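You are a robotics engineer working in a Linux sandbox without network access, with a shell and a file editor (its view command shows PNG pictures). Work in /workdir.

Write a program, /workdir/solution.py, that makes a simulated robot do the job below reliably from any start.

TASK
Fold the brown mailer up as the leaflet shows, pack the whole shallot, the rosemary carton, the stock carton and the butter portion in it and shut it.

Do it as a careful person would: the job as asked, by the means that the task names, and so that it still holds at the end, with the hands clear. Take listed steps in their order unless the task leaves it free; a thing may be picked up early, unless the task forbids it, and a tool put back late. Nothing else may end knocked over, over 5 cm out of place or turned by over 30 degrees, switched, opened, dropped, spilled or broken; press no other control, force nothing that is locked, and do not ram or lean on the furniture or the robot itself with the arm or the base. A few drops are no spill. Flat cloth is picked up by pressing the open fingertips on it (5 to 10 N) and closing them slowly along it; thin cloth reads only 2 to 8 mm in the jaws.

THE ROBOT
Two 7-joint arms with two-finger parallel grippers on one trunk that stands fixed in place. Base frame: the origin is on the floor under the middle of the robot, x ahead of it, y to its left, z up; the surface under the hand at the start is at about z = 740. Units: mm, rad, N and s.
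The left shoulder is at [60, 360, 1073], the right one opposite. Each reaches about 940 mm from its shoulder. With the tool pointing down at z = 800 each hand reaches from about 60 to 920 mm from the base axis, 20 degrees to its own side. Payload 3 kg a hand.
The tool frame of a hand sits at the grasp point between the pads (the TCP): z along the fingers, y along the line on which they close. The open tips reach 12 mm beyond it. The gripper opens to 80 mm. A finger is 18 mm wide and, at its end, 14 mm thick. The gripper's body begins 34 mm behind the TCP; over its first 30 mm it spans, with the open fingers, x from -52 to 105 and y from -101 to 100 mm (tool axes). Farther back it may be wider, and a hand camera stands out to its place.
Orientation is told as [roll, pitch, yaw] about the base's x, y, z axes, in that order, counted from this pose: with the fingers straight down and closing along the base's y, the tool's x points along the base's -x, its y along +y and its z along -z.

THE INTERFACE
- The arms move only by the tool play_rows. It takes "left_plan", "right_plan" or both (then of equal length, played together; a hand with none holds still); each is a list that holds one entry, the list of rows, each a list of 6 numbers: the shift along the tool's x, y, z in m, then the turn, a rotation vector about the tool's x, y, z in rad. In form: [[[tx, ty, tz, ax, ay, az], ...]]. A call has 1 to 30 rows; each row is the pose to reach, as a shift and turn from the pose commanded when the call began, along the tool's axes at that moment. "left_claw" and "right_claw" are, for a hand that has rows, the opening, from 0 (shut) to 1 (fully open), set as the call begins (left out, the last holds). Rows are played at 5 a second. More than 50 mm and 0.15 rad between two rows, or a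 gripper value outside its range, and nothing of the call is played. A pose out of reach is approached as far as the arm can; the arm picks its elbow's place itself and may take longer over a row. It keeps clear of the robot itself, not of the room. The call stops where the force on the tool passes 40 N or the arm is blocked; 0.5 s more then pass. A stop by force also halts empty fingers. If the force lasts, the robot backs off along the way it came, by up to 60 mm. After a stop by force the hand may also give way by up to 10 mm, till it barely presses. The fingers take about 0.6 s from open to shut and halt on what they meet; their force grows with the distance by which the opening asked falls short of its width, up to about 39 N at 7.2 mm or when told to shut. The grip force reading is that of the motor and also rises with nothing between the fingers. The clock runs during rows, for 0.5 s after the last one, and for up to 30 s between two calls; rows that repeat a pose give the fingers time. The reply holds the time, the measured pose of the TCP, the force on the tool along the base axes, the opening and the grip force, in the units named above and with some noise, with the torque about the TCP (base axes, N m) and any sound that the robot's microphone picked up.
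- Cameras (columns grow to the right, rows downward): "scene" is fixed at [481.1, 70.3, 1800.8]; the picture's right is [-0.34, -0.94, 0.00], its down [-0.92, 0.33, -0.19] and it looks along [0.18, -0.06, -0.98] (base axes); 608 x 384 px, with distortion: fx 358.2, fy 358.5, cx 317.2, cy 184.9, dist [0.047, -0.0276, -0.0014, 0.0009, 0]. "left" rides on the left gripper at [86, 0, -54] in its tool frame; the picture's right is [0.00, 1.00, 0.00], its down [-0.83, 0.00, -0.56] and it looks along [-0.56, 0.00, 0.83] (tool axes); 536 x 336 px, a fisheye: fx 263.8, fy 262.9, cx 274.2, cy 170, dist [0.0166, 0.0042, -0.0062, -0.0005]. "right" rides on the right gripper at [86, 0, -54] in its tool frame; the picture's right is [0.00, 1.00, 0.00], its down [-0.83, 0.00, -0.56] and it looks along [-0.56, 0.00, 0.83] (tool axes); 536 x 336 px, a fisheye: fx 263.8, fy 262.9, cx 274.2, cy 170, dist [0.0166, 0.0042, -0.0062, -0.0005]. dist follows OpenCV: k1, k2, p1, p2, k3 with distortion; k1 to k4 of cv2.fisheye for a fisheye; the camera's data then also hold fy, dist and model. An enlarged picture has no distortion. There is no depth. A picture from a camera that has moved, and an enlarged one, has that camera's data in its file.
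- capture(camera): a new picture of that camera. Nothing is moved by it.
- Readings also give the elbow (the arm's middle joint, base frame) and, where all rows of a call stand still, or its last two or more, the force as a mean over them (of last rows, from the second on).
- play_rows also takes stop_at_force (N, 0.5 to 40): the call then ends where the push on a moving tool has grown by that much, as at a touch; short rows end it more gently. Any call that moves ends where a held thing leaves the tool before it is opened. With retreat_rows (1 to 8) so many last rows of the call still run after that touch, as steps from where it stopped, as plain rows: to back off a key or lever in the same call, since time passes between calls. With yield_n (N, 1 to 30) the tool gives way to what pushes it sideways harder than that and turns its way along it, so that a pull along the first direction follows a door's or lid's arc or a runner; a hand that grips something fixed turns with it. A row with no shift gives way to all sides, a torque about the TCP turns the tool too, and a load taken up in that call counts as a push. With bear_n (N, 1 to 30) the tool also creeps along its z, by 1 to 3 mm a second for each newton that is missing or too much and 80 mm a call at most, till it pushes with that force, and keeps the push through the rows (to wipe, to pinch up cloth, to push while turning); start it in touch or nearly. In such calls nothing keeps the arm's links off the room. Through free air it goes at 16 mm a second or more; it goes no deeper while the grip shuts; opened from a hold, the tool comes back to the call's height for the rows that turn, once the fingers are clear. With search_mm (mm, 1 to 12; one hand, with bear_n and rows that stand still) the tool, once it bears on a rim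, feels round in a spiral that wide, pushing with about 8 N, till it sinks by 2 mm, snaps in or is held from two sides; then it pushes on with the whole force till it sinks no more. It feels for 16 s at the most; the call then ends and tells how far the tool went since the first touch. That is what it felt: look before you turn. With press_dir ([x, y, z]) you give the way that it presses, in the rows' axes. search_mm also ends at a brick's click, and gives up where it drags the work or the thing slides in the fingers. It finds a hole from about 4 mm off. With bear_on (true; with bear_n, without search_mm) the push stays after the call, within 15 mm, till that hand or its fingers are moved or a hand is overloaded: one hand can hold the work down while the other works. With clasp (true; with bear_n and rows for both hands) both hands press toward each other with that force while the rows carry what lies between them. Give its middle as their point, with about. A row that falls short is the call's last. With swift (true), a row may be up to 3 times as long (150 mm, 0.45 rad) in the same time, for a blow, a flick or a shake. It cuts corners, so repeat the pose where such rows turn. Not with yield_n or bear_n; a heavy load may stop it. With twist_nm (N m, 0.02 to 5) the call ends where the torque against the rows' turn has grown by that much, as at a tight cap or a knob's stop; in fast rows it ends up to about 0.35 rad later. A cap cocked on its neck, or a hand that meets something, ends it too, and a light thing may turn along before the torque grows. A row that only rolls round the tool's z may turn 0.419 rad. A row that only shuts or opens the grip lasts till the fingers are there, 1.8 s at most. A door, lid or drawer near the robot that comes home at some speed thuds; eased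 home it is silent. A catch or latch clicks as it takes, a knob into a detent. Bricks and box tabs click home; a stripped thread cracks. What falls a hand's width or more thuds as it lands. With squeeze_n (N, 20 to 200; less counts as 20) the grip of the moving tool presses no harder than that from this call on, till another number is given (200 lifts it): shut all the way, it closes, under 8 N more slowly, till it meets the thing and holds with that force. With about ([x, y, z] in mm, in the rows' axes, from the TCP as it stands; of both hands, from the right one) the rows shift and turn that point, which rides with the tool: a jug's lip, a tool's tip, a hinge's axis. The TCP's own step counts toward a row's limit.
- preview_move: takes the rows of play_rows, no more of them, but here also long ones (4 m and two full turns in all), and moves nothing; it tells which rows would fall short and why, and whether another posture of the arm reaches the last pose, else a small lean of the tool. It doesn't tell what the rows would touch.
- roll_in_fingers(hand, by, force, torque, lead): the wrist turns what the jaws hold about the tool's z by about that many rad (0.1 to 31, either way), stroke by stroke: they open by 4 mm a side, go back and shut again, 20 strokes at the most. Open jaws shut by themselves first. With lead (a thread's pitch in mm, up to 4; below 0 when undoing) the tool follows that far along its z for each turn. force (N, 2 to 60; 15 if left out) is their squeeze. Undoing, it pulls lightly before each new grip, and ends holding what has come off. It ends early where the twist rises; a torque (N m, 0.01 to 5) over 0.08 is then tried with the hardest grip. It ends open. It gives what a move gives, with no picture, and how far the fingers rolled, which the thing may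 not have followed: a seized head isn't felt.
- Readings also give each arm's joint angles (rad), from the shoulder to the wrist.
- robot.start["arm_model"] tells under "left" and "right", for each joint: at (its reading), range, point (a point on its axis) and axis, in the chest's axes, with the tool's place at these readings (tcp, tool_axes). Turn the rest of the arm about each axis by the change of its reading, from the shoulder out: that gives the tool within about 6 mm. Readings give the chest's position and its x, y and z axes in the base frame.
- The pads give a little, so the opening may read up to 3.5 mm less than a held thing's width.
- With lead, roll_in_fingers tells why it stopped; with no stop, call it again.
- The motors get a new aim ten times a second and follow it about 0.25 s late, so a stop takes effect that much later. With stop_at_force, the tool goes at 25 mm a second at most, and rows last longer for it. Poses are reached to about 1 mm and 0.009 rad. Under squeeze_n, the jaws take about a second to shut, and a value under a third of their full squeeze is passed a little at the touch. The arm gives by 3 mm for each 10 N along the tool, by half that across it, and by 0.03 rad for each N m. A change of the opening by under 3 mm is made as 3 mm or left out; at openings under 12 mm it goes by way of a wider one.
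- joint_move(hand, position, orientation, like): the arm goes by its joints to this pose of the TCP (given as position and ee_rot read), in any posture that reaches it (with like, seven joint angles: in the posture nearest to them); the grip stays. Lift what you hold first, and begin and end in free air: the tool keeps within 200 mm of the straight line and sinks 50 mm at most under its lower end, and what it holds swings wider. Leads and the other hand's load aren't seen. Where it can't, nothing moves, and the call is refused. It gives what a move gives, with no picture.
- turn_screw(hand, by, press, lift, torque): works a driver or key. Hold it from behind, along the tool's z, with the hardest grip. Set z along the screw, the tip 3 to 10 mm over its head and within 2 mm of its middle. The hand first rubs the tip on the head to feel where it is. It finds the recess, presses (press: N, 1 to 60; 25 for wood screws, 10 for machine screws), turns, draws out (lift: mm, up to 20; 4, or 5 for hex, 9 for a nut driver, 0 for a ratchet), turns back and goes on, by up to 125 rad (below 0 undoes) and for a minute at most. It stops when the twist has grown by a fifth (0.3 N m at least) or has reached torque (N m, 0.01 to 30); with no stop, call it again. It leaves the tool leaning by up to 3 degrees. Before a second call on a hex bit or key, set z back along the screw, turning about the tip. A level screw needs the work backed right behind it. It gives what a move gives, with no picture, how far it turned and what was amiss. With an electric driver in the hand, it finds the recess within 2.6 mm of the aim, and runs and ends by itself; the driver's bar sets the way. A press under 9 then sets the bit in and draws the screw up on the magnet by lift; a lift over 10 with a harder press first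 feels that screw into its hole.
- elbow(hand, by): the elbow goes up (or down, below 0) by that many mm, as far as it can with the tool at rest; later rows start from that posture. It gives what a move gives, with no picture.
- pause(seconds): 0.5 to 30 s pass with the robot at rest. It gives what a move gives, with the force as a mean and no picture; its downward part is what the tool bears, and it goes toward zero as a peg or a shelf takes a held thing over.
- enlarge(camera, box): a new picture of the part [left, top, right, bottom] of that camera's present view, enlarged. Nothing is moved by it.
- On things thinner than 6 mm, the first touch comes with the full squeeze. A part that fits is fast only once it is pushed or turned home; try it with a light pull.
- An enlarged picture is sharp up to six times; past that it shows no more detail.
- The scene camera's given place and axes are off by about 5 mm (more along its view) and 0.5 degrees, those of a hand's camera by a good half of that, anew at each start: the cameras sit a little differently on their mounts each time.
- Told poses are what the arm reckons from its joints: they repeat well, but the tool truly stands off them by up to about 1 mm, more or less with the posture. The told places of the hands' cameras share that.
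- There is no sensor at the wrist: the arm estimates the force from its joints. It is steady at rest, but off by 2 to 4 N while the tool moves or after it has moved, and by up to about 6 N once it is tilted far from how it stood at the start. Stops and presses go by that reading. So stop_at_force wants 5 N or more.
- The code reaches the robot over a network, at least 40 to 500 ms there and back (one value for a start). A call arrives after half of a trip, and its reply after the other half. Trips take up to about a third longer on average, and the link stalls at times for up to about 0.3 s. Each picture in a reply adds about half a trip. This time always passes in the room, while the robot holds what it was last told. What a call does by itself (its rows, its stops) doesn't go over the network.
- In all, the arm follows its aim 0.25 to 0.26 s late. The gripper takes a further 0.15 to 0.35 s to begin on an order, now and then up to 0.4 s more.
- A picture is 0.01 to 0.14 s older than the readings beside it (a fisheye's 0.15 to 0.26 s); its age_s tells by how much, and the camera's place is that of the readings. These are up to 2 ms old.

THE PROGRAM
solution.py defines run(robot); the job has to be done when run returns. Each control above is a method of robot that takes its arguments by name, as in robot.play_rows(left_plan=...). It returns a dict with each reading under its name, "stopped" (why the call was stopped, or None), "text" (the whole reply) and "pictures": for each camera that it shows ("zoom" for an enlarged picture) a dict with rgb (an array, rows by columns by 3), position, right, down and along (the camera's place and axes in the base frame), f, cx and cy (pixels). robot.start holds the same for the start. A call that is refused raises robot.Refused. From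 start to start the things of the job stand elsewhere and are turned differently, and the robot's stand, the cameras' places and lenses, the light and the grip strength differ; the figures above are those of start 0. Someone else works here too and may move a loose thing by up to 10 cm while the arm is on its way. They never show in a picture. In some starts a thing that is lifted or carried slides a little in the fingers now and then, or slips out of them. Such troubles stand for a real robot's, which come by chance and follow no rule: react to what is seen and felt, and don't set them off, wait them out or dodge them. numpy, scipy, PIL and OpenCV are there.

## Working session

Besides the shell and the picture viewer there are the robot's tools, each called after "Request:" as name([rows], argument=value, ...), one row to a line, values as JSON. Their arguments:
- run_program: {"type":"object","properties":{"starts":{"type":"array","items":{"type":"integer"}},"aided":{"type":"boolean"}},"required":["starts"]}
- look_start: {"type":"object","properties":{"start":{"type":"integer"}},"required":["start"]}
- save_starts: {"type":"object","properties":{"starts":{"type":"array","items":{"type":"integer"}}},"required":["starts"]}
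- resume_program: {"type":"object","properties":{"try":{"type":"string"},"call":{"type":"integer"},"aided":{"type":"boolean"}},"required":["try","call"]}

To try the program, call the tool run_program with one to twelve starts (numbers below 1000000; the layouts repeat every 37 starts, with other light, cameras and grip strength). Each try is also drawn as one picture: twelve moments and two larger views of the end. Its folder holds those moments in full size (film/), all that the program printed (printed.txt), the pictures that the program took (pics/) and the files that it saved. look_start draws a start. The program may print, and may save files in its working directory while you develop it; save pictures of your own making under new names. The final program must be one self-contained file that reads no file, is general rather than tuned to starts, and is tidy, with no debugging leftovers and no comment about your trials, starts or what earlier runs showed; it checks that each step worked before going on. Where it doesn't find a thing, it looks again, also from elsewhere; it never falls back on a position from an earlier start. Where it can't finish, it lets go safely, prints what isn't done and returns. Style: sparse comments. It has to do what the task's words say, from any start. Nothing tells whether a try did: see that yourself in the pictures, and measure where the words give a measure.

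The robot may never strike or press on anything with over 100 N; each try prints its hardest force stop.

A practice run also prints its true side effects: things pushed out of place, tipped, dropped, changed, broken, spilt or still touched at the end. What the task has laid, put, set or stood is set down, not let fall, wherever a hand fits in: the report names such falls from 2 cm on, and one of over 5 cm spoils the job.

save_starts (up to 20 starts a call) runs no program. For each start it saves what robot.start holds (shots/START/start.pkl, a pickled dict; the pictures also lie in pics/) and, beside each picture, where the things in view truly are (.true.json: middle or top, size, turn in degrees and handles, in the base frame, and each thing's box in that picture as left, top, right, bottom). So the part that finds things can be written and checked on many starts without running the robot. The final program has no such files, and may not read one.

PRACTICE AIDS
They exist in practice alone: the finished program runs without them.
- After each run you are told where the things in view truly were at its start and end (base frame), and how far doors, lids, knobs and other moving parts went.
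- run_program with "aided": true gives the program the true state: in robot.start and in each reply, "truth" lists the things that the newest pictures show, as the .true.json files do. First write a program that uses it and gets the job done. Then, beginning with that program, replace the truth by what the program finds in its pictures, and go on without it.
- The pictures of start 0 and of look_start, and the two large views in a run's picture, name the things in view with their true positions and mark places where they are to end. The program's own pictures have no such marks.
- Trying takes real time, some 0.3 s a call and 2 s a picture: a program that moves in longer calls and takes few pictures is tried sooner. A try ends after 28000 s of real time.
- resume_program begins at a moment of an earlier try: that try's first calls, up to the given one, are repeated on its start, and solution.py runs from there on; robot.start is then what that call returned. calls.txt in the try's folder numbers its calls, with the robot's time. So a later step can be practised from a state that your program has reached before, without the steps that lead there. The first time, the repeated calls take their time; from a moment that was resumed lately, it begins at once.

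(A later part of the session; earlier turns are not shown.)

```bash
cd /workdir; cat dev/s1.py dev/s2.py dev/s3.py
```

```text
def ang(b,k): return b.truth().get('brown mailer '+k,{}).get('now',np.nan)
def wait(b,s): b.take(b.robot.pause(seconds=s))
def front_wall(b,P,H):
    M=true_frame(b); U=-30
    b.go(**{P:tip(M,U,-160,120,0),H:tip(M,U,15,120,90,0,25)},claws={P:0,H:1})
    b.go(**{H:tip(M,U,15,12,90,0,25,(9,0,12))})
    b.go(**{H:tip(M,U,15,3.2-10,90,0,25,(9,0,12))},v=4,hold=2)
    T=lambda v,z,l=0: tip(M,U,v,z,0,0,-l,at=(0,-13.5,12))
    M=true_frame(b)
    b.go(**{P:[T(-140,15),T(-136,3),T(-135,0)]},v=8,hold=1)
    b.go(**{P:T(-129,0)},v=2,hold=1)
    b.go(**{P:[T(-69-(60-min(a,6)*0.3)*c_(a),63*s_(a)) for a in range(2,41,2)]},hold=1); st2(b,'lift',M)
    b.go(**{P:[T(-150,45),T(-142,20),T(-140,4)]},v=10,hold=1)
    def path(a):
        l=np.clip((a-15)*0.75,0,30); e=12; push=2
        d=np.array([-c_(a),s_(a)]); n=np.array([-s_(a),-c_(a)]); C=np.array([-69,1.6])+63*d+1.6*n
        p=C-e*(np.array([-s_(l),c_(l)]) if 90-a>l else d)+[push,0]
        return T(p[0],p[1],l)
    M=true_frame(b)
    b.go(**{P:[path(a) for a in range(15,96,4)]},hold=1); st2(b,'up',M); wait(b,10)
    b.go(**{P:[path(a) for a in (85,75,65)]+[T(-145,55,30),T(-145,110,20)]},v=15); st2(b,'away',M)
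    b.go(**{H:[tip(M,U,15,20,90,0,25,(9,0,12)),tip(M,U,200,150,90)]})
def chain(B,d,f,s,off=1.6):
    p=np.array([69,1.6])+63.2*np.array([c_(B),s_(B)])+134.4*np.array([c_(B+d),s_(B+d)]); a=B+d+f
    return p+s*np.array([c_(a),s_(a)])+off*np.array([s_(a),-c_(a)])
def lid_lift(b,F,B):
    M=true_frame(b)
    T=lambda v,z: tip(M,0,v,z,0,at=(0,13.5,12))
    b.go(**{F:tip(M,0,-20,110,-90),B:T(335,60)},claws={F:1,B:0})
    b.go(**{F:tip(M,0,-20,10,-90),B:T(330,10)})
    b.go(**{F:tip(M,0,-20,3.2-8,-90),B:T(327,0)},v=4,hold=2); st2(b,'hold',M)
    M=true_frame(b)
    b.go(**{B:T(321,0)},v=2,hold=1); st2(b,'edge',M)
    R=lambda a: 251.5-min(a,2)*0.5-(a/30)**2*8
    b.go(**{B:[T(69+R(a)*c_(a),R(a)*s_(a)) for a in np.r_[0.5:3:0.5,3:34:1.5]]},hold=1); st2(b,'lift',M)
    wait(b,8)
    b.go(**{B:[T(69+R(a)*c_(a),R(a)*s_(a)) for a in (27,22,17)]+[T(345,75)]},v=15,hold=1); st2(b,'free',M)
def lid_raise(b,F,B):
    M=true_frame(b)
    T=lambda v,z,l: tip(M,0,v,z,90,0,l,at=(-9,0,12))
    b.go(**{B:[T(345,75,25),T(340,20,25)]},claws={B:1})
    b.go(**{B:T(322,18,27)},v=8); st2(b,'under',M)
    for a,d,l in ((3,19,42),(10,25,50),(20,31,50),(35,35,50),(55,40,50)):
        b.go(**{B:T(*chain(a,d,3,32),l)},v=6,w=0.06,hold=1); st2(b,f'{a},{d}',M)
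    wait(b,8)
    b.go(**{B:[T(*chain(a,d,3,32),50) for a,d in ((45,33),(35,26),(25,20))]+[T(300,150,45)]},v=15,hold=1); st2(b,'free',M)
def wall_pt(a,s=52): return np.array([69,1.6])+s*np.array([c_(a),s_(a)])+1.6*np.array([s_(a),-c_(a)])
def plough(b,F,B):
    M=true_frame(b)
    T=lambda v,z,l: tip(M,0,v,z,90,0,l,at=(-9,0,12))
    b.go(**{B:[T(260,42,38),T(190,42,38)]},v=25)
    for v in (160,135,115):
        b.go(**{B:T(v,42,38)},v=6,hold=1); st2(b,f'v{v}',M)
    for a in (55,75,95):
        b.go(**{B:[T(*wall_pt(x),38) for x in (a-10,a-5,a) if x>=50]},v=4,hold=1); st2(b,f'a{a}',M)
    wait(b,8)
    b.go(**{B:[T(*wall_pt(x),38) for x in (85,75,65,58)]},v=8,hold=1); st2(b,'free',M)
def squeeze(b,F,B):
    M=true_frame(b)
    TB=lambda a: tip(M,0,*wall_pt(a),90,0,38,at=(-9,0,12))
    TF=lambda a: tip(M,0,*(wall_pt(a)*[-1,1]),-90,0,-38,at=(-9,0,12))
    b.go(**{F:[tip(M,0,-20,90,-90),tip(M,0,-130,90,-90,0,-30),tip(M,0,-135,45,-90,0,-38,at=(-9,0,12))]},v=25)
    b.go(**{F:TF(58)},v=6,hold=1); st2(b,'front',M)
    for a in (78,98,118,128,138):
        al=np.linspace(a-(20 if a<120 else 10),a,6)[1:]
        b.go(**{F:[TF(x) for x in al],B:[TB(x) for x in al]},hold=1); st2(b,f'a{a}',M)
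    b.pic('scene'); wait(b,12)
    al=np.arange(133,64,-5)
    b.go(**{F:[TF(x) for x in al],B:[TB(x) for x in al]},hold=1)
    b.go(**{F:tip(M,0,-170,100,-90,0,-30),B:tip(M,0,200,100,90,0,30)}); st2(b,'free',M)
def lerp(keys,n):
    keys=np.array(keys,float)
    return [k0+(k1-k0)*t for k0,k1 in zip(keys,keys[1:]) for t in np.linspace(0,1,n+1)[1:]]
SG={'left':1,'right':-1}
def home(h): return down([450,380*SG[h],1000],0)
def far(h): return down([330,600*SG[h],1050],0)
def high(T,z=1060): return up(T,max(0,z-T[2,3]))
def near_yaw(h,a,per=180):
    c=-45*SG[h]; return (a-c+per/2)%per-per/2+c
def move_item(b,h,name,xy,yaw,z=0):
    t=b.truth()[name]; c=t['centre']; a=near_yaw(h,t['yaw']); a2=near_yaw(h,yaw)
    b.go(**{h:[down([c[0],c[1],880],a),down([c[0],c[1],755],a)]},claws={h:0.9},hold=1); b.claw(h,0,6,squeeze_n=25)
    b.go(**{h:[down([c[0],c[1],820],a),down([*xy,820],a2),down([*xy,756+z],a2)]},hold=1); b.claw(h,0.9,4,squeeze_n=200)
    b.go(**{h:down([*xy,900],a2)})
def mframe(x,y,a): return pose([x,y,740],Rz(a))
def drag(b,h,A,B,G,pv=90):
    a0=np.degrees(np.arctan2(A[1,0],A[0,0])); d=inv(A)@B; da=np.degrees(np.arctan2(d[1,0],d[0,0]))
    p0,p1=(A@[0,pv,0,1])[:3],(B@[0,pv,0,1])[:3]
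    n=int(max(2,abs(da)/4,np.linalg.norm(p1-p0)/15))
    b.go(**{h:[up(pose(p0+(p1-p0)*t,Rz(a0+da*t))@pose([0,-pv,0])@G,3) for t in np.linspace(0,1,n+1)]+[B@G]},hold=1)
def grab_front(b,h,o,s,MB):
    M=true_frame(b); G=gripF(s*26,s)
    T=M@fF(55)@G
    b.go(**{h:[up(back(T,60),60),back(T,40)],o:home(o)},claws={h:0.4,o:1})
    b.go(**{h:T},v=15,hold=1); b.claw(h,0,5); st3(b,'pinch',M)
    drag(b,h,M,MB,fF(55)@G)
def back_fold(b,h,o,s,M):
    G=gripF(s*26,s)
    H=lambda v,z: tip(M,0,v,z,90,0,27,(9,0,12))
    b.go(**{o:[H(308,120),H(308,12)]})
    b.go(**{o:H(308,3.2-7)},v=2,hold=1); st3(b,'hold',M); print('CALL',b.n)
    P=lambda B,F,c=0: M@fold(0,69,0,-1,B)@pose([0,-c,0])@fF(F)@G
    def run(keys,n=5,**kw):
        for k0,k1 in zip(keys,keys[1:]):
            b.go(**{h:[P(*k) for k in lerp([k0,k1],n)]},v=12,w=0.08,hold=1); st3(b,str(k1),M,[h])
    run([(0,55,0),(10,60,-2),(20,65,-4),(45,55,-4),(70,28,-4),(87,12,-7)])
    b.go(**{o:[H(310,20),H(370,120),down([330,600*SG[o],1050],0)]}); st3(b,'free',M); print('CALL',b.n)
    run([(87,12,-7),(110,15,-7),(125,15,-7),(138,15,-7)])
    b.pic('scene'); wait(b,12)
    run([(138,15,-7),(110,15,-6),(85,20,-3),(60,30,0),(30,45,0),(0,70,0)])
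    run([(0,70,0),(0,100,0),(0,115,0),(0,127,0)])
    wait(b,12)
    run([(0,127,0),(0,75,0)]); b.claw(h,0.4,4); st3(b,'open',M,[h])
    b.go(**{h:[back(b.cmd[h],60),home(h)]}); st3(b,'away',M,[h]); print('CALL',b.n)
def turn(b,h,s,MC):
    M=true_frame(b); G=gripF(s*26,s); T=M@fF(75)@G
    o='left' if h=='right' else 'right'; b.go(**{o:far(o)})
    b.go(**{h:[high(back(T,60)),back(T,40)]},claws={h:0.4}); b.go(**{h:T},v=15,hold=1); b.claw(h,0,5); st3(b,'pinch',M,[h])
    b.go(**{h:M@fF(88)@G})
    drag(b,h,M,MC,fF(88)@G,0); st3(b,'turned',MC,[h]); print('CALL',b.n)
def touch(M,R,p,n,half=(9,13.5)):
    Rm=M[:3,:3].T@R
    d=max(abs(Rm[:,0]@n)*half[0]+abs(Rm[:,1]@n)*half[1],0)
    return pose((M@np.r_[p+n*d,1])[:3]-R[:,2]*12,R)
def contact(M,R,X,p,poly,w=0):
    n=-X[:3,2]; T=pose((M@X@np.r_[p,1])[:3]-R[:,2]*12,R)
    H=hand_parts(w); Q=np.r_[H['tip'],H['fing']]; I=inv(M@X)@T; Q=Q@I[:3,:3].T+I[:3,3]
    Z=Q.copy(); Z[:,2]=1.6; ins=_pdist(Z,poly)<-1.0
    return pose(M[:3,:3]@n*(Q[ins,2].max() if ins.any() else 0))@T
def HF(M,h,a=90): return M@fF(a)@gripF(-SG[h]*45,-SG[h],21,-25*SG[h])
def let_go(b,h,M,a0):
    b.go(**{h:[HF(M,h),HF(M,h,a0)]},v=4); b.claw(h,0.3,3); b.go(**{h:[back(HF(M,h,a0),100),side(M,h)]})
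def hold_front(b,h,M,a0=75):
    s=-SG[h]
    if b.r[h+'_grip_width']<10 and b.cmd[h][2,3]<830:
        b.go(**{h:M@fF(a0)@gripF(s*26,s)}); b.claw(h,0.3,3)
    else: b.go(**{h:[back(HF(M,h,a0),130),back(HF(M,h,a0),40)]},claws={h:0.3})
    b.go(**{h:HF(M,h,a0)},v=15,hold=1); b.claw(h,0,4)
    b.go(**{h:HF(M,h)}); b.go(**{h:up(HF(M,h),-7)},v=2,hold=1); st3(b,'hold',M,[h])
def side(M,h): return tip(M,-SG[h]*330,-60,190,270-SG[h]*45)
def ear_pose(M,s,back_,A,e,extra=0):
    I=np.interp
    if back_:
        R=tip(M,0,0,0,270+s*I(e,[0,50],[45,28]),s*I(e,[30,110],[40,27]),I(e,[0,50],[-10,-20]))[:3,:3]
        X=fB(A)@fE(s,e)
        return pose(M[:3,:3]@X[:3,2]*-extra)@contact(M,R,X,[s*(105+I(e,[0,60],[57,47])),69+I(e,[0,60],[38,34]),0],[(s*u,v) for u,v in _EAR])
    X=fF(A)@fE(s,e); R=tip(M,0,0,0,0 if s>0 else 180,s*25)[:3,:3]
    return touch(M,R,(X@[s*(105+I(e,[0,40],[50,45])),-96,-extra,1])[:3],-X[:3,2])
def ear(b,w,s,M,back_,A,top=135):
    T=lambda e,x=0: ear_pose(M,s,back_,A,e,x)
    out=lambda X,d,z=0: pose(M[:3,:3]@[s*d,0,z])@X
    S=T(0,8 if back_ else 12)
    b.go(**{w:[out(S,80,60),out(S,35,8),S]},v=25,claws={w:0})
    for e0,e1 in ((0,45),(45,90),(90,top)):
        b.go(**{w:[T(e) for e in np.linspace(e0,e1,7)[1:]]},v=8,hold=1); st3(b,f'e{e1}',M,[w])
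    wait(b,10)
    b.go(**{w:[T(e) for e in np.arange(top-10,59,-10)]+[out(T(60),60,50)]},v=15); st3(b,'off',M)
def finger(M,s,u,z,w,v=-5,corner=13.5,lean=0):
    R=tip(M,0,0,0,270,s*lean)[:3,:3]; y=np.sign(-s*(M[:3,0]@R[:,1]))
    return pose((M@[s*u,v,z,1])[:3]-R@[0,y*(w/2+corner),12],R)
def chain_pt(O,T,I,r):
    p=fO(1,O)@fI(1,T,I)@[178+r,0,0,1]; return p[0],p[2]
def chain_lift(b,w,h,s,M,locked,W=48):
    G=lambda u,z,l=8: finger(M,s,u,z,W,lean=l)
    H=lambda a=90: HF(M,h,a)
    L=[up(H(),z) for z in (2,23,15,7,0)] if locked else [up(H(75),3),up(H(72),42),up(H(74),28),up(H(77),14),H(80)]
    b.go(**{h:[H()]+L[:2]},v=10,hold=1)
    b.go(**{w:[G(262,90),G(250,14)]},claws={w:W/80}); b.pic(w)
    b.go(**{w:G(236,14)},v=3,hold=1); st3(b,'edge',M)
    b.go(**{w:[G(235,17),G(231,22),G(225,30)],h:L[2:]},v=4,hold=1); st3(b,'down',M)
    b.go(**{h:[H(),up(H(),-7)]},v=3,hold=1); st3(b,'press',M)
    for K in (((25,116,8),(35,112,5),(50,108,0)),((70,108,0),(90,108,0)),((105,107,0),(116,105,0))):
        b.go(**{w:[G(108+R*c_(a),R*s_(a),l) for a,R,l in K]},v=6,hold=1); st3(b,f'a{K[-1][0]}',M,[w])
def chain_roll(b,w,s,M,W=48):
    def path(a,O=90):
        T=a*0.6
        if a<=90: return finger(M,s,*chain_pt(O,T,a-T,51),W)
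        return finger(M,s,*chain_pt(O,T,a-T,37.5),W,corner=0)
    b.pic(w); f0=b.force(w)[2]
    b.go(**{w:[path(a) for a in range(63,85,3)]},hold=1); st3(b,'r84',M,[w])
    for a in range(90,136,5):
        b.go(**{w:path(a)},v=1.5,hold=1)
        for i in range(15):
            if b.force(w)[2]-f0<13: break
            wait(b,2)
        st3(b,f'r{a} {i}',M,[w])
def click(b,w,s,M):
    T=lambda z,u=105: tip(M,s*u,-5,z,270)
    for u,z,W in ((102,33,36),(103,30,26),(104,27,18)):
        b.go(**{w:T(z,u)},v=2,claws={w:W/80},hold=2); st3(b,f'W{W}',M,[w])
    for W in (6.5,5.5,7.5):
        b.go(**{w:T(25)},v=2,claws={w:18/80},hold=2)
        heard='click' in b.claw(w,W/80,5)['text']; st3(b,f'W{W}',M,[w])
        heard|='click' in b.go(**{w:T(13)},v=1.5,hold=2)['text']; st3(b,'z13',M,[w])
        for i in range(4):
            wait(b,3); st3(b,'  w',M,[w]); heard|='click' in b.r['text']
            if heard: break
        if heard: break
    b.go(**{w:T(10)},v=1.5,hold=2); wait(b,6); st3(b,'set',M,[w])
    b.go(**{w:T(23)},v=4); b.claw(w,0.35,3); b.go(**{w:[T(110),side(M,w)]}); st3(b,'done',M,[w])
def walls1(b):
    M=true_frame(b)
    hold_front(b,'right',M); M=true_frame(b)
    b.go(left=[down([480,330,1000],-90)])
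    ear(b,'left',-1,M,False,90); ear(b,'left',-1,M,True,65); b.go(left=side(M,'left')); print('CALL',b.n)
def walls2(b):
    M=true_frame(b); b.go(left=side(M,'left'))
    let_go(b,'right',M,76); M=true_frame(b); hold_front(b,'left',M); b.pic('right')
    ear(b,'right',1,M,False,90); ear(b,'right',1,M,True,68); print('CALL',b.n)
    chain_lift(b,'right','left',1,M,False); print('CALL',b.n); chain_roll(b,'right',1,M); click(b,'right',1,M); print('CALL',b.n)
    let_go(b,'left',M,90); M=true_frame(b); hold_front(b,'right',M,90)
    chain_lift(b,'left','right',-1,M,True); print('CALL',b.n); chain_roll(b,'left',-1,M); click(b,'left',-1,M); print('CALL',b.n)
```

```bash
cd /workdir; cat dev/s4.py dev/s5.py dev/s6.py dev/m.py
```

```text
def LID(B=89.5,l=0): return fB(B)@fL(l)
def flap_grip(M,s,t,l=0,u=78,r=32,tilt=12,press=0,B=89.5):
    R=axes([0,1,0],[-s*c_(tilt),-s_(tilt),0])
    return M@LID(B,l)@pose([0,-press,0])@fT(t)@pose(np.array([s*u,266.6+r,1.6])-12*R[:,2],R)
def wing_grip(M,s,e,r=34,d=85,tilt=0,B=89.5,l=0):
    R=axes([0,1,0],[-s*c_(tilt),-s_(tilt),0])
    return M@LID(B,l)@fW(s,e)@pose(np.array([s*(97+r),132.2+d,1.6])-12*R[:,2],R)
def lidpt(lam,d,r): return np.array([70.3-d*c_(lam)-r*s_(lam),64.8+d*s_(lam)-r*c_(lam)])
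def palm(M,s,u,v,z,roll=0):
    R=axes([0,-s_(roll),c_(roll)],[-s,0,0])
    return M@pose(np.array([s*u,v,z])+34*R[:,2],R)
def both(f,*a,**k): return dict(left=f(-1,*a,**k),right=f(1,*a,**k))
def seat(b,w,s,M):
    T=lambda z,u=105,th=0: tip(M,s*u,-5,z,270,s*th)
    for i in range(3):
        b.go(**{w:T(28,101,-7)},v=2,w=0.04,claws={w:22/80},hold=1); b.claw(w,0,4); st3(b,'clamp',M,[w])
        if b.r[w+'_grip_width']<13: break
        b.go(**{w:T(28,102,2)},v=2,w=0.02,hold=1); st3(b,'roll2',M,[w])
        b.go(**{w:T(29,104,11)},v=2,w=0.02,hold=3); st3(b,'roll11',M,[w])
        b.go(**{w:T(27,105,0)},v=2,w=0.04,hold=1); st3(b,'roll0',M,[w])
        if b.r[w+'_grip_width']<13: break
    for W in (6.5,5.5,7.5):
        heard='click' in b.r['text'] 
        b.claw(w,14/80,2); b.go(**{w:T(25)},v=2); heard|='click' in b.claw(w,W/80,5)['text']; st3(b,f'W{W}',M,[w])
        heard|='click' in b.go(**{w:T(12)},v=1.5,hold=2)['text']; st3(b,'z12',M,[w])
        for i in range(3):
            if heard: break
            wait(b,2); st3(b,'  w',M,[w]); heard|='click' in b.r['text']
        if heard or ang(b,('left' if s<0 else 'right')+' wall top')>84: break
    b.go(**{w:T(10)},v=1.5,hold=2); wait(b,3); st3(b,'set',M,[w])
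    b.go(**{w:T(23)},v=4); b.claw(w,0.35,3); b.go(**{w:[T(110),side(M,w)]}); st3(b,'done',M,[w])
def flap(b,M,hands):
    S={h:-SG[h] for h in hands}; G=lambda f:{h:f(s) for h,s in S.items()}
    b.go(**G(lambda s:[back(flap_grip(M,s,0),40),flap_grip(M,s,0)]),v=25,claws={h:0.4 for h in S},hold=1)
    b.go(**G(lambda s:flap_grip(M,s,0)),claws={h:0 for h in S},hold=4); st3(b,'fpinch',M,hands)
    for t0,t1 in ((0,50),(50,100)):
        b.go(**G(lambda s:[flap_grip(M,s,t,press=2.5) for t in np.linspace(t0,t1,9)]),hold=1); st3(b,f't{t1}',M,hands)
    wait(b,3)
    b.go(**G(lambda s:[flap_grip(M,s,t,press=1) for t in np.linspace(95,55,7)]),hold=1); st3(b,'t55',M,hands)
    b.go(**G(lambda s:flap_grip(M,s,55)),claws={h:0.3 for h in S},hold=3)
    b.go(**G(lambda s:back(flap_grip(M,s,55),110))); st3(b,'foff',M,hands)
def wings(b,M,e0):
    G=lambda s,t,d=0: back(wing_grip(M,s,e0[s]+(50-e0[s])*t),d)
    b.go(**both(lambda s:[G(s,0,70),G(s,0,40)]),claws=dict(left=.4,right=.4)); b.go(**both(G,0),v=20,hold=1)
    b.go(**both(G,0),claws=dict(left=0,right=0),hold=4); st3(b,'wpinch',M)
    b.go(**both(lambda s:[G(s,t) for t in np.linspace(0,1,15)]),hold=1); st3(b,'w50',M); wait(b,2)
    E={-1:25,1:46}
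    b.go(**both(lambda s:[wing_grip(M,s,e) for e in np.linspace(50,E[s],6)]))
    b.go(**both(lambda s:wing_grip(M,s,E[s])),claws=dict(left=1,right=1),hold=3); st3(b,'wopen',M)
    def P(s,e,x=0):
        v,z=lidpt(91,95,53.3*s_(e)-22); return palm(M,s,97+53.3*c_(e)+1.6*s_(e)+x,v,z,2)
    b.go(**both(lambda s:P(s,E[s],12)),v=15,hold=1); st3(b,'palm0',M); b.pic('left'); print('CALL',b.n)
    for t0,t1 in ((0,1),):
        b.go(**both(lambda s:[P(s,E[s]+(90-E[s])*t,-t) for t in np.linspace(t0,t1,12)]),v=7,hold=1); st3(b,f'palm{t1}',M)
def tuck_pose(M,lam,d,tau,W):
    R=axes([-1,0,0],[0,s_(tau),-c_(tau)]); y=np.sign(R[1,1]); v,z=lidpt(lam,d,-1.6)
    return M@pose(np.array([0,v,z])-R@[0,y*W/2,12],R)
def tuck_geo(lam,d,t,rho):
    a=lidpt(lam,d,-1.6); f=lidpt(lam,134.4+rho*c_(t)+1.6*s_(t),rho*s_(t)-1.6*c_(t))-a
    return np.degrees(np.arctan2(-f[1],-f[0])),np.hypot(*f)
def tuck(b,M,h='left'):
    T=lambda *a: tuck_pose(M,*a)
    b.go(**{h:[up(T(62,112,0,80),30),T(62,112,0,80)]},claws={h:1})
    b.go(**{h:[T(50,112,0,80),T(40,112,8,80),T(32,112,18,80)]},v=6,hold=1); st3(b,'l32',M,[h]); b.pic(h)
    for t,rho in ((70,50),(82,43),(92,37),(101,32),(108,30)):
        tau,W=tuck_geo(30,112,t,rho); b.go(**{h:T(30,112,tau,W)},v=3,w=.04,claws={h:W/80},hold=2); st3(b,f't{t} {tau:.0f} {W:.0f}',M,[h])
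    for lam in (26,23,20):
        tau,W=tuck_geo(lam,112,108,30); b.go(**{h:T(lam,112,tau,W)},v=2,hold=1); st3(b,f'l{lam}',M,[h])
    b.pic(h); b.go(**{h:T(19,112,20,50)},v=4,w=.08,claws={h:50/80},hold=1); st3(b,'rel',M,[h])
    b.go(**{h:[T(12,112,5,50),T(5,112,0,50)]},v=3,hold=1); st3(b,'l5',M,[h])
    b.go(**{h:T(-2,112,0,50)},v=2,hold=1); st3(b,'l0',M,[h]); wait(b,8); st3(b,'held',M,[h])
    b.go(**{h:up(T(0,112,0,50),120)},v=15); st3(b,'off',M,[h]); wait(b,5); st3(b,'end',M,[h]); b.pic('scene')
def wing_cage(M,s,ut,w,gap=8,d=85,lam=91):
    v,z=lidpt(lam,d,w/2-1.6-gap)
    return M@pose([s*(ut+12),v,z],axes([0,0,1],[-s,0,0]))
def overbend(b,M,W=20):
    C=lambda w: dict(left=w/80,right=w/80)
    b.go(**both(lambda s:back(b.cmd['left' if s<0 else 'right'],90)),v=20)
    b.go(**both(lambda s:wing_cage(M,s,140,32,11)),claws=C(32),hold=2); st3(b,'wc0',M)
    for ut in (100,80,56):
        b.go(**both(lambda s:wing_cage(M,s,ut,32,11)),v=6,hold=1); st3(b,f'wc{ut}',M)
    b.go(**both(lambda s:wing_cage(M,s,56,W,1)),claws=C(W),hold=4); st3(b,'wclose',M)
    wait(b,6); st3(b,'held',M)
    wing_off(b,M)
def wing_off(b,M):
    C=lambda w: dict(left=w/80,right=w/80)
    for w in (36,56,76):
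        b.go(**both(lambda s:wing_cage(M,s,56,w,1)),v=5,claws=C(w)); st3(b,f'wopen{w}',M)
    b.go(**both(lambda s:[wing_cage(M,s,70,76,5),wing_cage(M,s,200,76,5)])); st3(b,'woff',M)
def cage(M,lam,t,W,rel=-40,rho=32,push=0):
    tau=rel+91-lam; R=axes([-1,0,0],[0,s_(tau),-c_(tau)]); y=np.sign(R[1,1])
    v,z=lidpt(lam,134.4+(rho-push)*c_(t)+1.6*s_(t),(rho-push)*s_(t)-1.6*c_(t))
    return M@pose(np.array([0,v,z])-R@[0,-y*W/2,12],R)
def stop_pose(M,u=10,v=71.5,z=46,l=38): return tip(M,u,v,z,90,0,l,(-9,0,12))
def shut(b,M,h='left'):
    T=lambda *a,**k: cage(M,*a,**k); o='right'
    b.go(**{h:[back(T(91,55,44),30),back(T(91,55,44),6)]},claws={h:44/80},v=20,hold=1)
    b.go(**{h:[T(91,t,44,push=2) for t in np.linspace(55,110,9)]},v=3); st3(b,'t110',M,[h])
    L=lambda l0,l1: [T(l,111,43,-42,push=2) for l in np.linspace(l0,l1,int((l0-l1)/2.5)+1)[1:]]
    b.go(**{h:L(91,48)},v=6); st3(b,'l57',M,[h])
    b.go(right=[stop_pose(M,130,100,50),stop_pose(M,10,95)]); b.go(right=stop_pose(M),v=5); st3(b,'stop',M); print('CALL',b.n)
    for l0,l1 in ((48,40),(40,30),(30,24),(24,18)):
        b.go(**{h:L(l0,l1)},v=5,hold=1); st3(b,f'l{l1}',M)
        if l1 in (30,18): b.pic(h)
    print('CALL',b.n)
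    P=lambda *a: tuck_pose(M,*a)
    b.go(**{h:P(17,104,15,60)},v=3,w=.06,claws={h:60/80},hold=1); st3(b,'rel',M,[h])
    b.go(**{h:[P(12,104,5,60),P(5,104,0,60)]},v=3,hold=1); st3(b,'l5',M,[h])
    b.go(**{h:P(-2,104,0,60)},v=2,hold=1); st3(b,'l0',M,[h]); wait(b,3); st3(b,'held',M,[h])
    b.go(**{h:up(P(0,104,0,60),120)},right=[stop_pose(M,10,100,50),stop_pose(M,200,150,150)],v=15); st3(b,'off',M,[h])
def finish(b,M,h,W):
    X=inv(M)@b.cmd[h]; y=np.sign(X[1,1]); p=(X@[0,y*W/2,12,1])[1:3]-[70.3,64.8]; tau=np.degrees(np.arctan2(X[1,2],-X[2,2]))
    lam=np.degrees(np.arctan2(p[1],-p[0])-np.arcsin(1.6/np.hypot(*p))); d=np.hypot(*p); print('rear tip',lam,d,tau)
    P=lambda l,t: tuck_pose(M,l,d,t,W)
    b.go(**{h:[P(lam-3,tau-8),P(lam-7,tau-18)]},v=2,w=.04,hold=1); st3(b,'roll',M,[h])
    b.go(**{h:[P(6,0)]},v=3,hold=1); st3(b,'l6',M,[h])
    b.go(**{h:P(-0.7,0)},v=2,hold=1); st3(b,'l0',M,[h]); 
    b.go(**{h:up(P(0,0),120)},v=15); st3(b,'off',M,[h])
def pack(b,M,h,name,u,v,off,yaw=0,tz=12,slide=0):
    t=b.truth().get(name) or b.items[name]; c=np.array(t['centre']); a=near_yaw(h,t['yaw']); w=t['size'][1]
    if abs(a)>90: a-=180*np.sign(a)
    G=lambda z: down([c[0],c[1],752+z],a)@pose([off,0,0])
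    b.go(**{h:[G(130),G(tz)]},claws={h:(w+22)/80},hold=1); b.claw(h,0,5,squeeze_n=20); w=b.r[h+'_grip_width']
    P=lambda z,dv=0: tip(M,u,v+dv-off,z,270+yaw)
    b.go(**{h:[G(105),tip(M,-SG[h]*300,-65,105,270),tip(M,u,-65,105,270+yaw),P(105,-4 if slide else 0),P(32,-4 if slide else 0)]},hold=1); st3(b,name,M,[h])
    b.go(**{h:P(21,-4 if slide else 0)},v=4,stop_at_force=8); st3(b,'down',M,[h])
    if slide: b.go(**{h:pose(M[:3,1]*(slide+4))@b.cmd[h]},v=4,hold=1)
    b.claw(h,(w+7)/80,3,squeeze_n=200); b.go(**{h:up(b.cmd[h],90)}); b.pic(h); b.go(**{h:[tip(M,u,-65,110,270),tip(M,-SG[h]*300,-65,130,270)]})
    for n in b.items:
        if n in b.truth(): o=b.truth()[n]; print('   ',n,np.round((inv(true_frame(b))@np.r_[o['centre'],1])[:3]),round(o['yaw']-b.truth()['brown mailer']['yaw']),o['tilt'])
def wall_press(M,z=0): return up(tip(M,110,0,66,0,20),z)
def shut2(b,M,h='left',U=-15):
    T=lambda *a,**k: pose(M[:3,0]*U)@cage(M,*a,**k)
    b.go(right=[wall_press(M,30),wall_press(M,4)],claws=dict(right=1)); b.go(right=wall_press(M,-7),v=3,hold=1); st3(b,'press',M,['right'])
    b.go(**{h:[back(T(91,55,44),30),back(T(91,55,44),6)]},claws={h:44/80},v=20,hold=1)
    b.go(**{h:[T(91,t,44,push=2) for t in np.linspace(55,110,9)]},v=3); st3(b,'t110',M,[h])
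    L=lambda l0,l1: [T(l,111,43,-42,push=2) for l in np.linspace(l0,l1,int((l0-l1)/2.5)+1)[1:]]
    for l0,l1 in ((91,48),(48,28),(28,18)):
        b.go(**{h:L(l0,l1)},v=6,hold=1); st3(b,f'l{l1}',M)
    b.pic(h); print('CALL',b.n)
    finish(b,M@pose([U,0,0]),h,44)
    b.go(right=[wall_press(M,20),wall_press(M@pose([150,0,0]),150)],left=side(M,'left')); b.pic('scene'); b.pic('left'); b.pic('right')
def main(b):
    M=true_frame(b)
    b.items={'whole shallot':dict(centre=[690,369,755],yaw=180,size=[54,34,31]),'rosemary carton':dict(centre=[541,389,751],yaw=0,size=[120,45,22]),'stock carton':dict(centre=[588,-419,751],yaw=68,size=[88,34,22]),'butter portion':dict(centre=[439,-410,751],yaw=0,size=[75,38,22])}
    M=true_frame(b); pack(b,M,'right','stock carton',54,-11,10); b.go(right=down([500,-400,900]))
    M=true_frame(b); pack(b,M,'left','whole shallot',6,-31,0,33,10.5); b.go(left=down([500,380,900])); b.pic('scene'); print('CALL',b.n)
    M=true_frame(b)
    swing(b,'left',up(back(flap_grip(M,-1,0),150),40),15); swing(b,'right',up(back(flap_grip(M,1,0),150),40),15); print('CALL',b.n)
    flap(b,M,['left']); print('CALL',b.n)
    M=true_frame(b); wings(b,M,{-1:0,1:45}); print('CALL',b.n)
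    M=true_frame(b); overbend(b,M); print('CALL',b.n)
    M=true_frame(b); b.go(left=up(b.cmd['left'],150),right=up(back(b.cmd['right'],50),100))
    swing(b,'right',wall_press(M@pose([130,0,0]),150),60); b.go(right=wall_press(M@pose([60,0,0]),60))
    swing(b,'left',up(cage(M@pose([-40,0,0]),91,55,44,-10),60),40); print('CALL',b.n); shut2(b,M)
```

```bash
cd /workdir; cat dev/clr.py dev/kin.py dev/gapm.py dev/util.py dev/off.py dev/mk.sh dev/last.sh dev/pics.py dev/tr.py; ls runs | tail -8; cat runs/070*/log.txt | cut -c1-220 | tail -50
```

```text
def _rect(a,b,c,d): return [(a,c),(b,c),(b,d),(a,d)]
_EAR=[(105,72),(169,72),(169,114),(145,127),(105,130)]
_WING=[(97,133.5),(107,136),(124.5,150),(140,172.5),(150.3,191),(150.3,239.5),(97,258)]
def panels(A):
    g=lambda k:A.get(k,0); F=fF(g('F')); B=fB(g('B')); L=B@fL(g('lid'))
    P={'base':(np.eye(4),_rect(-108,108,-69,69)),'F':(F,_rect(-105,105,-132,-69)),'B':(B,_rect(-105,105,69,132.2)),'lid':(L,_rect(-97,97,132.2,266.6)),
       'tuck':(L@fT(g('tuck')),[(-92,266.6),(92,266.6),(92,305),(86,317),(72,323),(-72,323),(-86,317),(-92,305)])}
    for s,n in ((-1,'L'),(1,'R')):
        m=lambda Q,sv=1:[(s*u,sv*v) for u,v in Q]; O=fO(s,g(n+'O'))
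        P[n+'Fe']=(F@fE(s,g(n+'Fe')),m(_EAR,-1)); P[n+'Be']=(B@fE(s,g(n+'Be')),m(_EAR)); P[n+'W']=(L@fW(s,g(n+'W')),m(_WING))
        P[n+'O']=(O,m(_rect(108.2,171.3,-70,70))); P[n+'I']=(O@fI(s,g(n+'T'),g(n+'I')),m([(178,-66),(239,-63),(239,63),(178,66)]))
    return P
def _grid(x0,x1,y0,y1,z0,z1,d=7):
    ax=[np.linspace(a,b,max(2,int(abs(b-a)/d)+1)) for a,b in ((x0,x1),(y0,y1),(z0,z1))]
    G=np.stack(np.meshgrid(*ax,indexing='ij'),-1); m=np.ones(G.shape[:3],bool); m[1:-1,1:-1,1:-1]=False
    return G[m]
def _cyl(r,z0,z1): return np.array([[r*c_(a),r*s_(a),z] for a in range(0,360,12) for z in np.arange(z0,z1+1,10)])
_k=np.arange(120)+.5; _S=np.c_[np.sqrt(1-(1-_k/60)**2)*np.cos(_k*2.4),np.sqrt(1-(1-_k/60)**2)*np.sin(_k*2.4),1-_k/60]
_FIX={'body':np.r_[_grid(-17,17,-103,103,-50,-34),_grid(-24,24,-103,103,-112,-50)],'bbox':_grid(-52,-28,-16,16,-85,-44),'cam':np.r_[_S*21+[94,0,-66],_grid(24,80,-8,8,-100,-72)],'l7':np.r_[_cyl(45,-260,-105),_grid(-30,30,-92,92,-165,-115,12)]}
def hand_parts(w):
    t=_grid(-9,9,0,13.5,-6,12,4.5); f=np.array([[x,y+(-6-z)*0.66,z] for x in (-9,0,9) for y in (2,13.5) for z in np.arange(-25,-5,4.)]+[[x,y,z] for x in(-9,9) for y in (8,26) for z in (-29,-34)])
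    both=lambda Q:np.r_[Q+[0,w/2,0],(Q+[0,w/2,0])*[1,-1,1]]
    return dict(_FIX,tip=both(t),fing=both(f))
def _pdist(Q,poly):
    poly=np.array(poly,float); a=poly; e=np.roll(poly,-1,0)-a; d=Q[:,None,:2]-a
    t=np.clip((d*e).sum(-1)/(e*e).sum(-1),0,1); D=np.linalg.norm(d-t[...,None]*e,axis=-1).min(1)
    cr=e[:,0]*d[...,1]-e[:,1]*d[...,0]; D[(cr>=0).all(1)|(cr<=0).all(1)]=0
    return np.hypot(D,Q[:,2]-1.6)-1.6
def clr(T,w,M,A,lim=10):
    X=inv(M)@T; out={}; PN=panels(A)
    for pn,Q in hand_parts(w).items():
        Q=Q@X[:3,:3].T+X[:3,3]
        if Q[:,2].min()<lim: out[pn+'-table']=round(Q[:,2].min())
        for k,(F,poly) in PN.items():
            I=inv(F); d=_pdist(Q@I[:3,:3].T+I[:3,3],poly).min()
            if d<lim: out[pn+'-'+k]=round(d)
    return out
class Arm:
    def __init__(s,start,h):
        m=start['arm_model'][h]; s.q0=np.array(m['at']); s.lim=np.array(m['range']); s.p=np.array(m['point'],float); s.a=np.array(m['axis'],float); s.sg=1 if h=='left' else -1
        s.C=pose(start['chest position'],np.array(start['chest axes']).T); s.T0=pose(m['tcp'],np.array(m['tool_axes']).T)
        u,_,v=np.linalg.svd(s.T0[:3,:3]); s.T0[:3,:3]=u@v; s.a/=np.linalg.norm(s.a,axis=1)[:,None]
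    def fk(s,q):
        X=s.C; P=[]; A=[]
        for p,a,d in zip(s.p,s.a,q-s.q0):
            P.append(X[:3,:3]@p+X[:3,3]); A.append(X[:3,:3]@a); R=rotv(a*d); X=X@pose(p-R@p,R)
        return X@s.T0,np.array(P),np.array(A)
    def swivel(s,q): return -s.sg*np.degrees(np.arcsin(s.fk(np.array(q))[2][3,2]))
    def ik(s,T,q,out=None,n=50):
        q=np.array(q,float)
        for i in range(n):
            X,P,A=s.fk(q); e=np.r_[(T[:3,3]-X[:3,3])/300,logv(T[:3,:3]@X[:3,:3].T)]; J=np.r_[np.cross(A,X[:3,3]-P).T/300,A.T]
            if out is not None: e=np.r_[e,-s.sg*np.sin(np.radians(out))-A[3,2]]; J=np.r_[J,[np.r_[np.cross(A[:3],A[3])[:,2],0,0,0,0]]]
            if np.abs(e).max()<1e-3: break
            d=J.T@np.linalg.solve(J@J.T+1e-4*np.eye(len(e)),e); q=np.clip(q+d/max(1,np.abs(d).max()/0.3),s.lim[:,0],s.lim[:,1])
        return q,np.abs(e).max()
    def posture(s,h,T,out=0):
        q=np.radians([0,15,0,110,0,55,-45]); X=s.fk(q)[0]; lim=s.lim.copy(); s.lim[6]=-9,9
        for t in (.3,.6,1): q,e=s.ik(X,q,out*t)
        a=split(h,X); x=split(h,T); x[5]=a[5]
        for t in (.2,.4,.6,.8,1): q,e=s.ik(join(a+(x-a)*t),q,out)
        Q=T[:3,:3].T@join(x)[:3,:3]; q[6]-=np.arctan2(Q[1,0],Q[0,0])*np.sign(s.fk(q)[2][6]@T[:3,2]); s.lim=lim
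        q[6]=(q[6]-lim[6].mean()+np.pi)%(2*np.pi)-np.pi+lim[6].mean()
        return s.ik(T,q,out)
def swing(b,h,T,out=0):
    q,e=Arm(b.robot.start if 'arm_model' in b.robot.start else ARM,h).posture(h,T,out)
    t0=b.r['time']
    r=b.take(b.robot.joint_move(hand=h,position=[float(x) for x in T[:3,3]],orientation=[float(x) for x in Rot.from_matrix(T[:3,:3]@R0).as_euler('xyz')],like=[float(x) for x in q]))
    b.cmd[h]=T; print('swing',h,round(r['time']-t0,1),np.round(np.degrees(q)).astype(int).tolist(),np.round(np.degrees(r[h+'_joint angles'])).astype(int).tolist(),notes(r)[:100])
ARM={'arm_model': {'left': {'at': [0.20473, 0.09826, 0.1138, 2.056, -0.01396, 0.98803, 0.3276], 'range': [[-2.86234, 2.86234], [-1.72788, 1.72788], [-2.86234, 2.86234], [0.10472, 3.03687], [-2.86234, 2.86234], [-0.57596, 3.12414], [-3.64774, 2.07694]], 'point': [[60.0, 360.0, 0.0], [60.0, 360.0, 0.0], [90.4, 353.7, 314.5], [168.3, 327.9, 306.4], [515.5, 212.0, 163.9], [515.5, 212.0, 163.9], [598.9, 183.9, 56.9]], 'axis': [[0.0, 0.0, -1.0], [0.2033, 0.9791, 0.0], [-0.0961, 0.02, -0.9952], [0.3126, 0.9498, -0.0111], [-0.7911, 0.2668, 0.5504], [0.3199, 0.9475, 0.0005], [0.0, -0.0005, 1.0]], 'slides': [False, False, False, False, False, False, False], 'tcp': [598.9, 184.0, -43.1], 'tool_axes': [[-1.0, -0.002, 0.0], [-0.002, 1.0, 0.0005], [0.0, 0.0005, -1.0]]}, 'right': {'at': [0.15551, -0.10891, 0.09669, 2.28586, 0.01309, 0.96237, 0.24382], 'range': [[-2.86234, 2.86234], [-1.72788, 1.72788], [-2.86234, 2.86234], [0.10472, 3.03687], [-2.86234, 2.86234], [-0.57596, 3.12414], [-3.64774, 2.07694]], 'point': [[60.0, -360.0, 0.0], [60.0, -360.0, 0.0], [26.1, -365.3, 314.1], [105.5, -344.8, 323.1], [457.0, -256.1, 171.9], [457.0, -256.1, 171.9], [542.6, -234.8, 65.1]], 'axis': [[0.0, 0.0, 1.0], [-0.1548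, 0.9879, 0.0], [-0.1073, -0.0168, 0.9941], [-0.2489, 0.9685, -0.0105], [0.7972, 0.1987, -0.5701], [-0.2417, 0.9704, 0.0003], [0.0017, 0.0007, -1.0]], 'slides': [False, False, False, False, False, False, False], 'tcp': [542.7, -234.7, -34.9], 'tool_axes': [[-1.0, -0.0003, -0.0017], [-0.0003, 1.0, 0.0007], [0.0017, 0.0007, -1.0]]}}, 'chest position': [-0.0, 0.1, 1072.9], 'chest axes': [[1.0, 0.0004, 0.0], [-0.0004, 1.0, 0.0], [0.0, 0.0, 1.0]]}
def seg(a,b,c,d):
    t=np.linspace(0,1,16)[:,None]; P=a+(b-a)*t; Q=c+(d-c)*t
    return np.linalg.norm(P[:,None]-Q,axis=-1).min()
_ARMS={h:Arm(ARM,h) for h in ('left','right')}
def parts(h,q):
    X,P,A=_ARMS[h].fk(np.array(q)); p=lambda *v:(X@np.r_[v,1])[:3]
    return dict(fore=(P[3],P[4]),wr=(P[4],P[4]),l7=(p(0,0,-230),p(0,0,-110)),hand=(p(0,-70,-73),p(0,70,-73)),cam=(p(94,0,-66),p(94,0,-66)),tip=(p(0,0,-34),p(0,0,10)))
def dists(ql,qr):
    L=parts('left',ql); R=parts('right',qr); D={}
    for a in L:
        for b in R:
            k='-'.join(sorted((a,b))); D[k]=min(D.get(k,1e9),seg(*L[a],*R[b]))
    return D
import numpy as np, cv2, json, pickle, glob
from PIL import Image
def project(c, P):
    P=np.asarray(P,float); d=P-np.asarray(c['position'])
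    x=d@np.asarray(c['right']); y=d@np.asarray(c['down']); z=d@np.asarray(c['along'])
    m=c.get('model'); f=c['f']; fy=c.get('fy',f)
    if m=='fisheye':
        r=np.hypot(x,y); th=np.arctan2(r,z); k=c['dist']; t2=th*th
        s=th*(1+t2*(k[0]+t2*(k[1]+t2*(k[2]+t2*k[3]))))/np.maximum(r,1e-9)
        u,v=x*s,y*s
    else:
        z=np.maximum(z,1e-6); u,v=x/z,y/z
        if m=='radial':
            k1,k2,p1,p2,k3=c['dist']; r2=np.minimum(u*u+v*v,2.0); s=1+r2*(k1+r2*(k2+r2*k3))
            u,v=u*s+2*p1*u*v+p2*(r2+2*u*u), v*s+p1*(r2+2*v*v)+2*p2*u*v
    return np.stack([f*u+c['cx'],fy*v+c['cy']],-1)
def loadpic(path):
    c=json.load(open(path.replace('.png','.json'))); c['rgb']=np.array(Image.open(path).convert('RGB')); return c
def truth(i):
    d={}
    for c in ['scene','left','right']:
        for t in json.load(open(f'/workdir/shots/{i}/pics/000_{c}.true.json'))['things']: d[t['name']]=t
    return d
def topview(c,x0,x1,y0,y1,res,z=743):
    X,Y=np.meshgrid(np.arange(x1,x0,-res),np.arange(y1,y0,-res),indexing='ij')
    uv=project(c,np.stack([X,Y,np.full_like(X,z,dtype=float)],-1)).astype(np.float32)
    return cv2.remap(c['rgb'],uv[...,0],uv[...,1],cv2.INTER_CUBIC)
import sys,builtins
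for f in ('lib','aid','box','s2','s3','clr','kin','s4','s5'): exec(open(f'/workdir/dev/{f}.py').read().replace("open('log.txt','w',buffering=1)","sys.stdout"))
M=mframe(500,0,-90)
#!/bin/bash
cd /workdir; cat dev/lib.py "$@" > solution.py; python3 -m py_compile solution.py
#!/bin/bash
d=$(ls -d /workdir/runs/* | tail -1); echo $d; cat $d/log.txt | cut -c1-${1:-170}
import sys; sys.path.insert(0,'/workdir/dev')
from util import *; from montage import *
import os
d=sorted(glob.glob('/workdir/runs/*'))[-1]
a=sys.argv[1:]
if a and a[0].startswith('r'): d=glob.glob('/workdir/runs/'+a.pop(0)[1:]+'*')[0]
L=[p for p in sorted(glob.glob(d+'/pics/*.png')) if not os.path.basename(p).startswith('000')]
cols=int(a[0]) if a else 3; sc=float(a[1]) if len(a)>1 else 1.0
if len(a)>2: L=eval('L'+a[2]) if ':' in a[2] else [L[i] for i in eval(a[2])]
ims=[]
for p in L:
    c=loadpic(p); im=c['rgb']
    if c['down'][2]>0.1: im=im[::-1,::-1]
    ims.append(np.clip(im*min(2.0,230/np.percentile(im,98)),0,255).astype(np.uint8))
montage(ims,cols,'/workdir/view/a.png',sc,[os.path.basename(p) for p in L]); print(len(L))
import sys,json,glob,numpy as np
a=sys.argv[1:]; d=sorted(glob.glob('/workdir/runs/*'))[-1]
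if a and a[0].startswith('r') and a[0][1].isdigit(): d=glob.glob('/workdir/runs/'+a.pop(0)[1:]+'*')[0]
h=a[0]; lo,hi=int(a[1]),int(a[2]); st=int(a[3]) if len(a)>3 else 1
for l in open(d+'/trace.jsonl'):
    r=json.loads(l)
    if lo<=r['n']<=hi and (r['n']-lo)%st==0: print(r['n'],round(r['time']),np.round(r[h+'_position']).astype(int).tolist(),'q',np.round(np.degrees(r[h+'_joint angles'])).astype(int).tolist(),'el',np.round(r[h+'_elbow']).astype(int).tolist(),'F',np.round(r[h+'_wrist_force']).astype(int).tolist(),r['note'][:60])
063_start5
064_start5
065_start5
066_start5
067_start5
068_start5
069_start5
070_start5
3 stock carton r(54 -20 44) F(-0 1 -1) w33.4 F=90 B=89 lid=-1 RFe=90 RO=90 LT=90 RT=87 LI=90 RI=92 RW=45  c(0 0 1) y0 t0 
4 down r(54 -20 34) F(-0 0 0) w33.4 F=90 B=89 lid=-1 RFe=90 RO=90 LT=90 RT=87 LI=90 RI=92 RW=45  c(0 0 1) y0 t0 
    whole shallot [-378.  177.   15.] 272 0
    rosemary carton [-50.   6.  14.] 93 0
    stock carton [54. -9. 14.] 90 0
    butter portion [14. 31. 14.] 90 0
12 whole shallot l(5 -31 41) F(1 -1 -1) w32.9 F=90 B=89 lid=-1 RFe=90 LO=90 RO=90 LT=90 RT=87 LI=90 RI=92  c(0 0 1) y0 t0 
13 down l(5 -31 30) F(-1 1 -0) w32.9 F=90 B=89 lid=-1 RFe=90 LO=90 RO=90 LT=90 RT=87 LI=90 RI=92  c(-0 1 1) y0 t0 
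    whole shallot [  6. -33.  18.] -57 0
    rosemary carton [-53.   7.  14.] 91 0
    stock carton [58. -9. 14.] 91 0
    butter portion [15. 29. 14.] 92 0
CALL 19
swing left 4.1 [-58, 19, 55, 125, 65, 76, 48] [-57, 18, 53, 125, 66, 77, 48] 
swing right 3.8 [-72, 16, 66, 131, 68, 74, 47] [-69, 16, 64, 130, 68, 75, 46] 
CALL 21
23 fpinch l(-90 71 234) F(0 1 -1) w2.5 F=90 B=89 LO=90 LT=90 RT=87 LI=90 LW=1 RW=45  c(0 0 1) y0 t0 
24 t50 l(-90 44 222) F(-0 2 8) w2.5 F=90 B=89 lid=1 tuck=50 LO=90 LT=90 RT=87 LI=90 LW=1 RW=45  c(0 0 2) y0 t0 
25 t100 l(-90 37 193) F(-1 0 5) w2.5 F=90 B=89 tuck=100 LO=90 LT=90 RT=87 LI=90 LW=1 RW=45  c(0 0 2) y0 t0 
27 t55 l(-90 42 219) F(0 3 0) w2.5 F=90 B=89 tuck=55 LO=90 LT=90 RT=87 LI=90 LW=1 RW=45  c(0 0 1) y0 t0 
29 foff l(-198 24 233) F(2 2 -1) w23.6 F=90 B=89 tuck=55 LO=90 LT=90 RT=87 LI=90 LW=1 RW=45  c(0 0 1) y0 t0 
CALL 29
32 wpinch l(-143 70 150) F(-0 2 -1) w2.9 r(129 37 150) F(1 1 3) w2.7 tuck=55 LO=90 RO=90 LT=90 RT=87 LI=90 RI=92 RW=46  c(-0 -0 1) y0 t0 
33 w50 l(-127 34 150) F(-3 1 -1) w2.9 r(126 35 150) F(3 2 3) w2.9 tuck=55 LO=90 RO=90 LT=90 RT=87 LI=90 RI=92 LW=49 RW=51  c(-0 -0 1) y0 t0 
36 wopen l(-139 50 150) F(1 0 -2) w79.8 r(128 37 150) F(-0 1 1) w79.5 tuck=55 LO=90 RO=90 LT=90 RT=87 LI=90 RI=92 LW=25 RW=47  c(-0 -0 1) y0 t0 
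37 palm0 l(-124 71 160) F(0 3 -2) w79.8 r(112 55 160) F(-0 3 -1) w79.5 tuck=55 LO=90 RO=90 LT=90 RT=87 LI=90 RI=92 LW=25 RW=47  c(-0 -0 1) y0 t0 
CALL 38
39 palm1 l(-64 41 160) F(-3 2 -1) w79.8 r(64 41 160) F(6 2 0) w79.5 tuck=55 LO=90 RO=90 LT=90 RT=87 LI=90 RI=92 LW=91 RW=89  c(-1 2 1) y-1 t0 
CALL 39
41 wc0 l(-152 68 150) F(0 3 -2) w31.6 r(151 68 150) F(0 2 0) w32.4 lid=1 tuck=55 LO=90 RO=90 LT=90 RT=87 LI=90 RI=92 LW=46 RW=56  c(1 -1 1) y-0 t0 
42 wc100 l(-112 68 150) F(-2 3 -1) w31.6 r(112 68 150) F(3 2 -0) w32.4 lid=-1 tuck=55 LO=90 RO=90 LT=90 RT=87 LI=90 RI=92 LW=86 RW=90  c(2 0 1) y-1 t0 
43 wc80 l(-93 68 149) F(-4 2 -1) w31.6 r(92 68 150) F(3 3 0) w32.5 lid=-2 tuck=55 LO=90 RO=90 LT=90 RT=87 LI=90 RI=92 LW=127 RW=130  c(1 2 1) y-0 t0 
44 wc56 l(-68 68 150) F(-2 3 -2) w31.9 r(68 68 150) F(2 2 0) w32.5 B=89 tuck=55 LO=90 LT=90 RT=87 LI=90 RI=92 LW=144 RW=147  c(2 11 2) y-0 t0 
45 wclose l(-68 65 150) F(-0 3 -0) w18.8 r(68 64 150) F(0 2 -0) w19.9 B=90 tuck=55 LO=90 LT=90 RT=87 LI=90 RI=92 LW=158 RW=159  c(2 3 1) y-0 t0 
46 held l(-68 65 150) F(0 3 -0) w18.8 r(68 64 150) F(0 2 -0) w19.9 B=90 tuck=55 LO=90 LT=90 RT=87 LI=90 RI=92 LW=158 RW=159  c(2 3 1) y-0 t0 
47 wopen36 l(-67 56 150) F(1 2 -2) w36.0 r(68 56 150) F(0 3 0) w36.4 B=90 tuck=55 LO=90 LT=90 RT=87 LI=90 RI=92 LW=140 RW=141  c(2 3 1) y-0 t0 
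48 wopen56 l(-68 47 150) F(-0 3 -1) w55.9 r(67 47 151) F(0 2 1) w56.4 tuck=55 LO=90 RO=90 LT=90 RT=87 LI=90 RI=92 LW=94 RW=94  c(3 1 1) y-0 t0 
49 wopen76 l(-68 36 150) F(2 4 -2) w75.9 r(67 36 150) F(-1 3 0) w76.3 lid=1 tuck=55 LO=90 RO=90 LT=90 RT=87 LI=90 RI=92 LW=94 RW=94  c(3 1 1) y-0 t0 
50 woff l(-212 41 150) F(1 2 -2) w75.9 r(211 40 150) F(-1 3 -0) w76.3 lid=1 tuck=55 LO=90 RO=90 LT=90 RT=87 LI=90 RI=92 LW=94 RW=94  c(3 1 1) y-0 t0 
CALL 50
swing right 4.0 [-90, 61, 98, 145, -53, 54, -40] [-90, 60, 98, 145, -53, 54, -40] 
swing left 3.6 [-26, 42, 73, 97, -34, 80, -39] [-25, 40, 71, 97, -32, 79, -41] 
CALL 54
56 press r(113 1 77) F(0 -2 15) w80.0 F=90 B=90 lid=1 tuck=55 RO=90 LT=90 RT=87 RI=92 LW=94 RW=110  c(-1 0 1) y0 t0 
58 t110 l(-15 68 188) F(3 -0 6) w44.9 F=90 B=90 tuck=104 RO=90 LT=90 RT=87 RI=92 LW=94 RW=104  c(-1 0 1) y0 t0 
59 l48 l(-14 -10 160) F(0 10 18) w46.4 r(116 -1 76) F(7 -7 13) w79.6 F=90 B=91 lid=25 tuck=121 RO=90 LT=89 RT=87 RI=93 LW=94 RW=134  c(-2 -12 1) y5 t0 
ABORT 60 stops so far: 1, the hardest at 44 N / stopped in row 5 (left hand): the force on the tool passed its limit at 44 N (the readings are from after the stop); the commanded pose is now the measured one
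```

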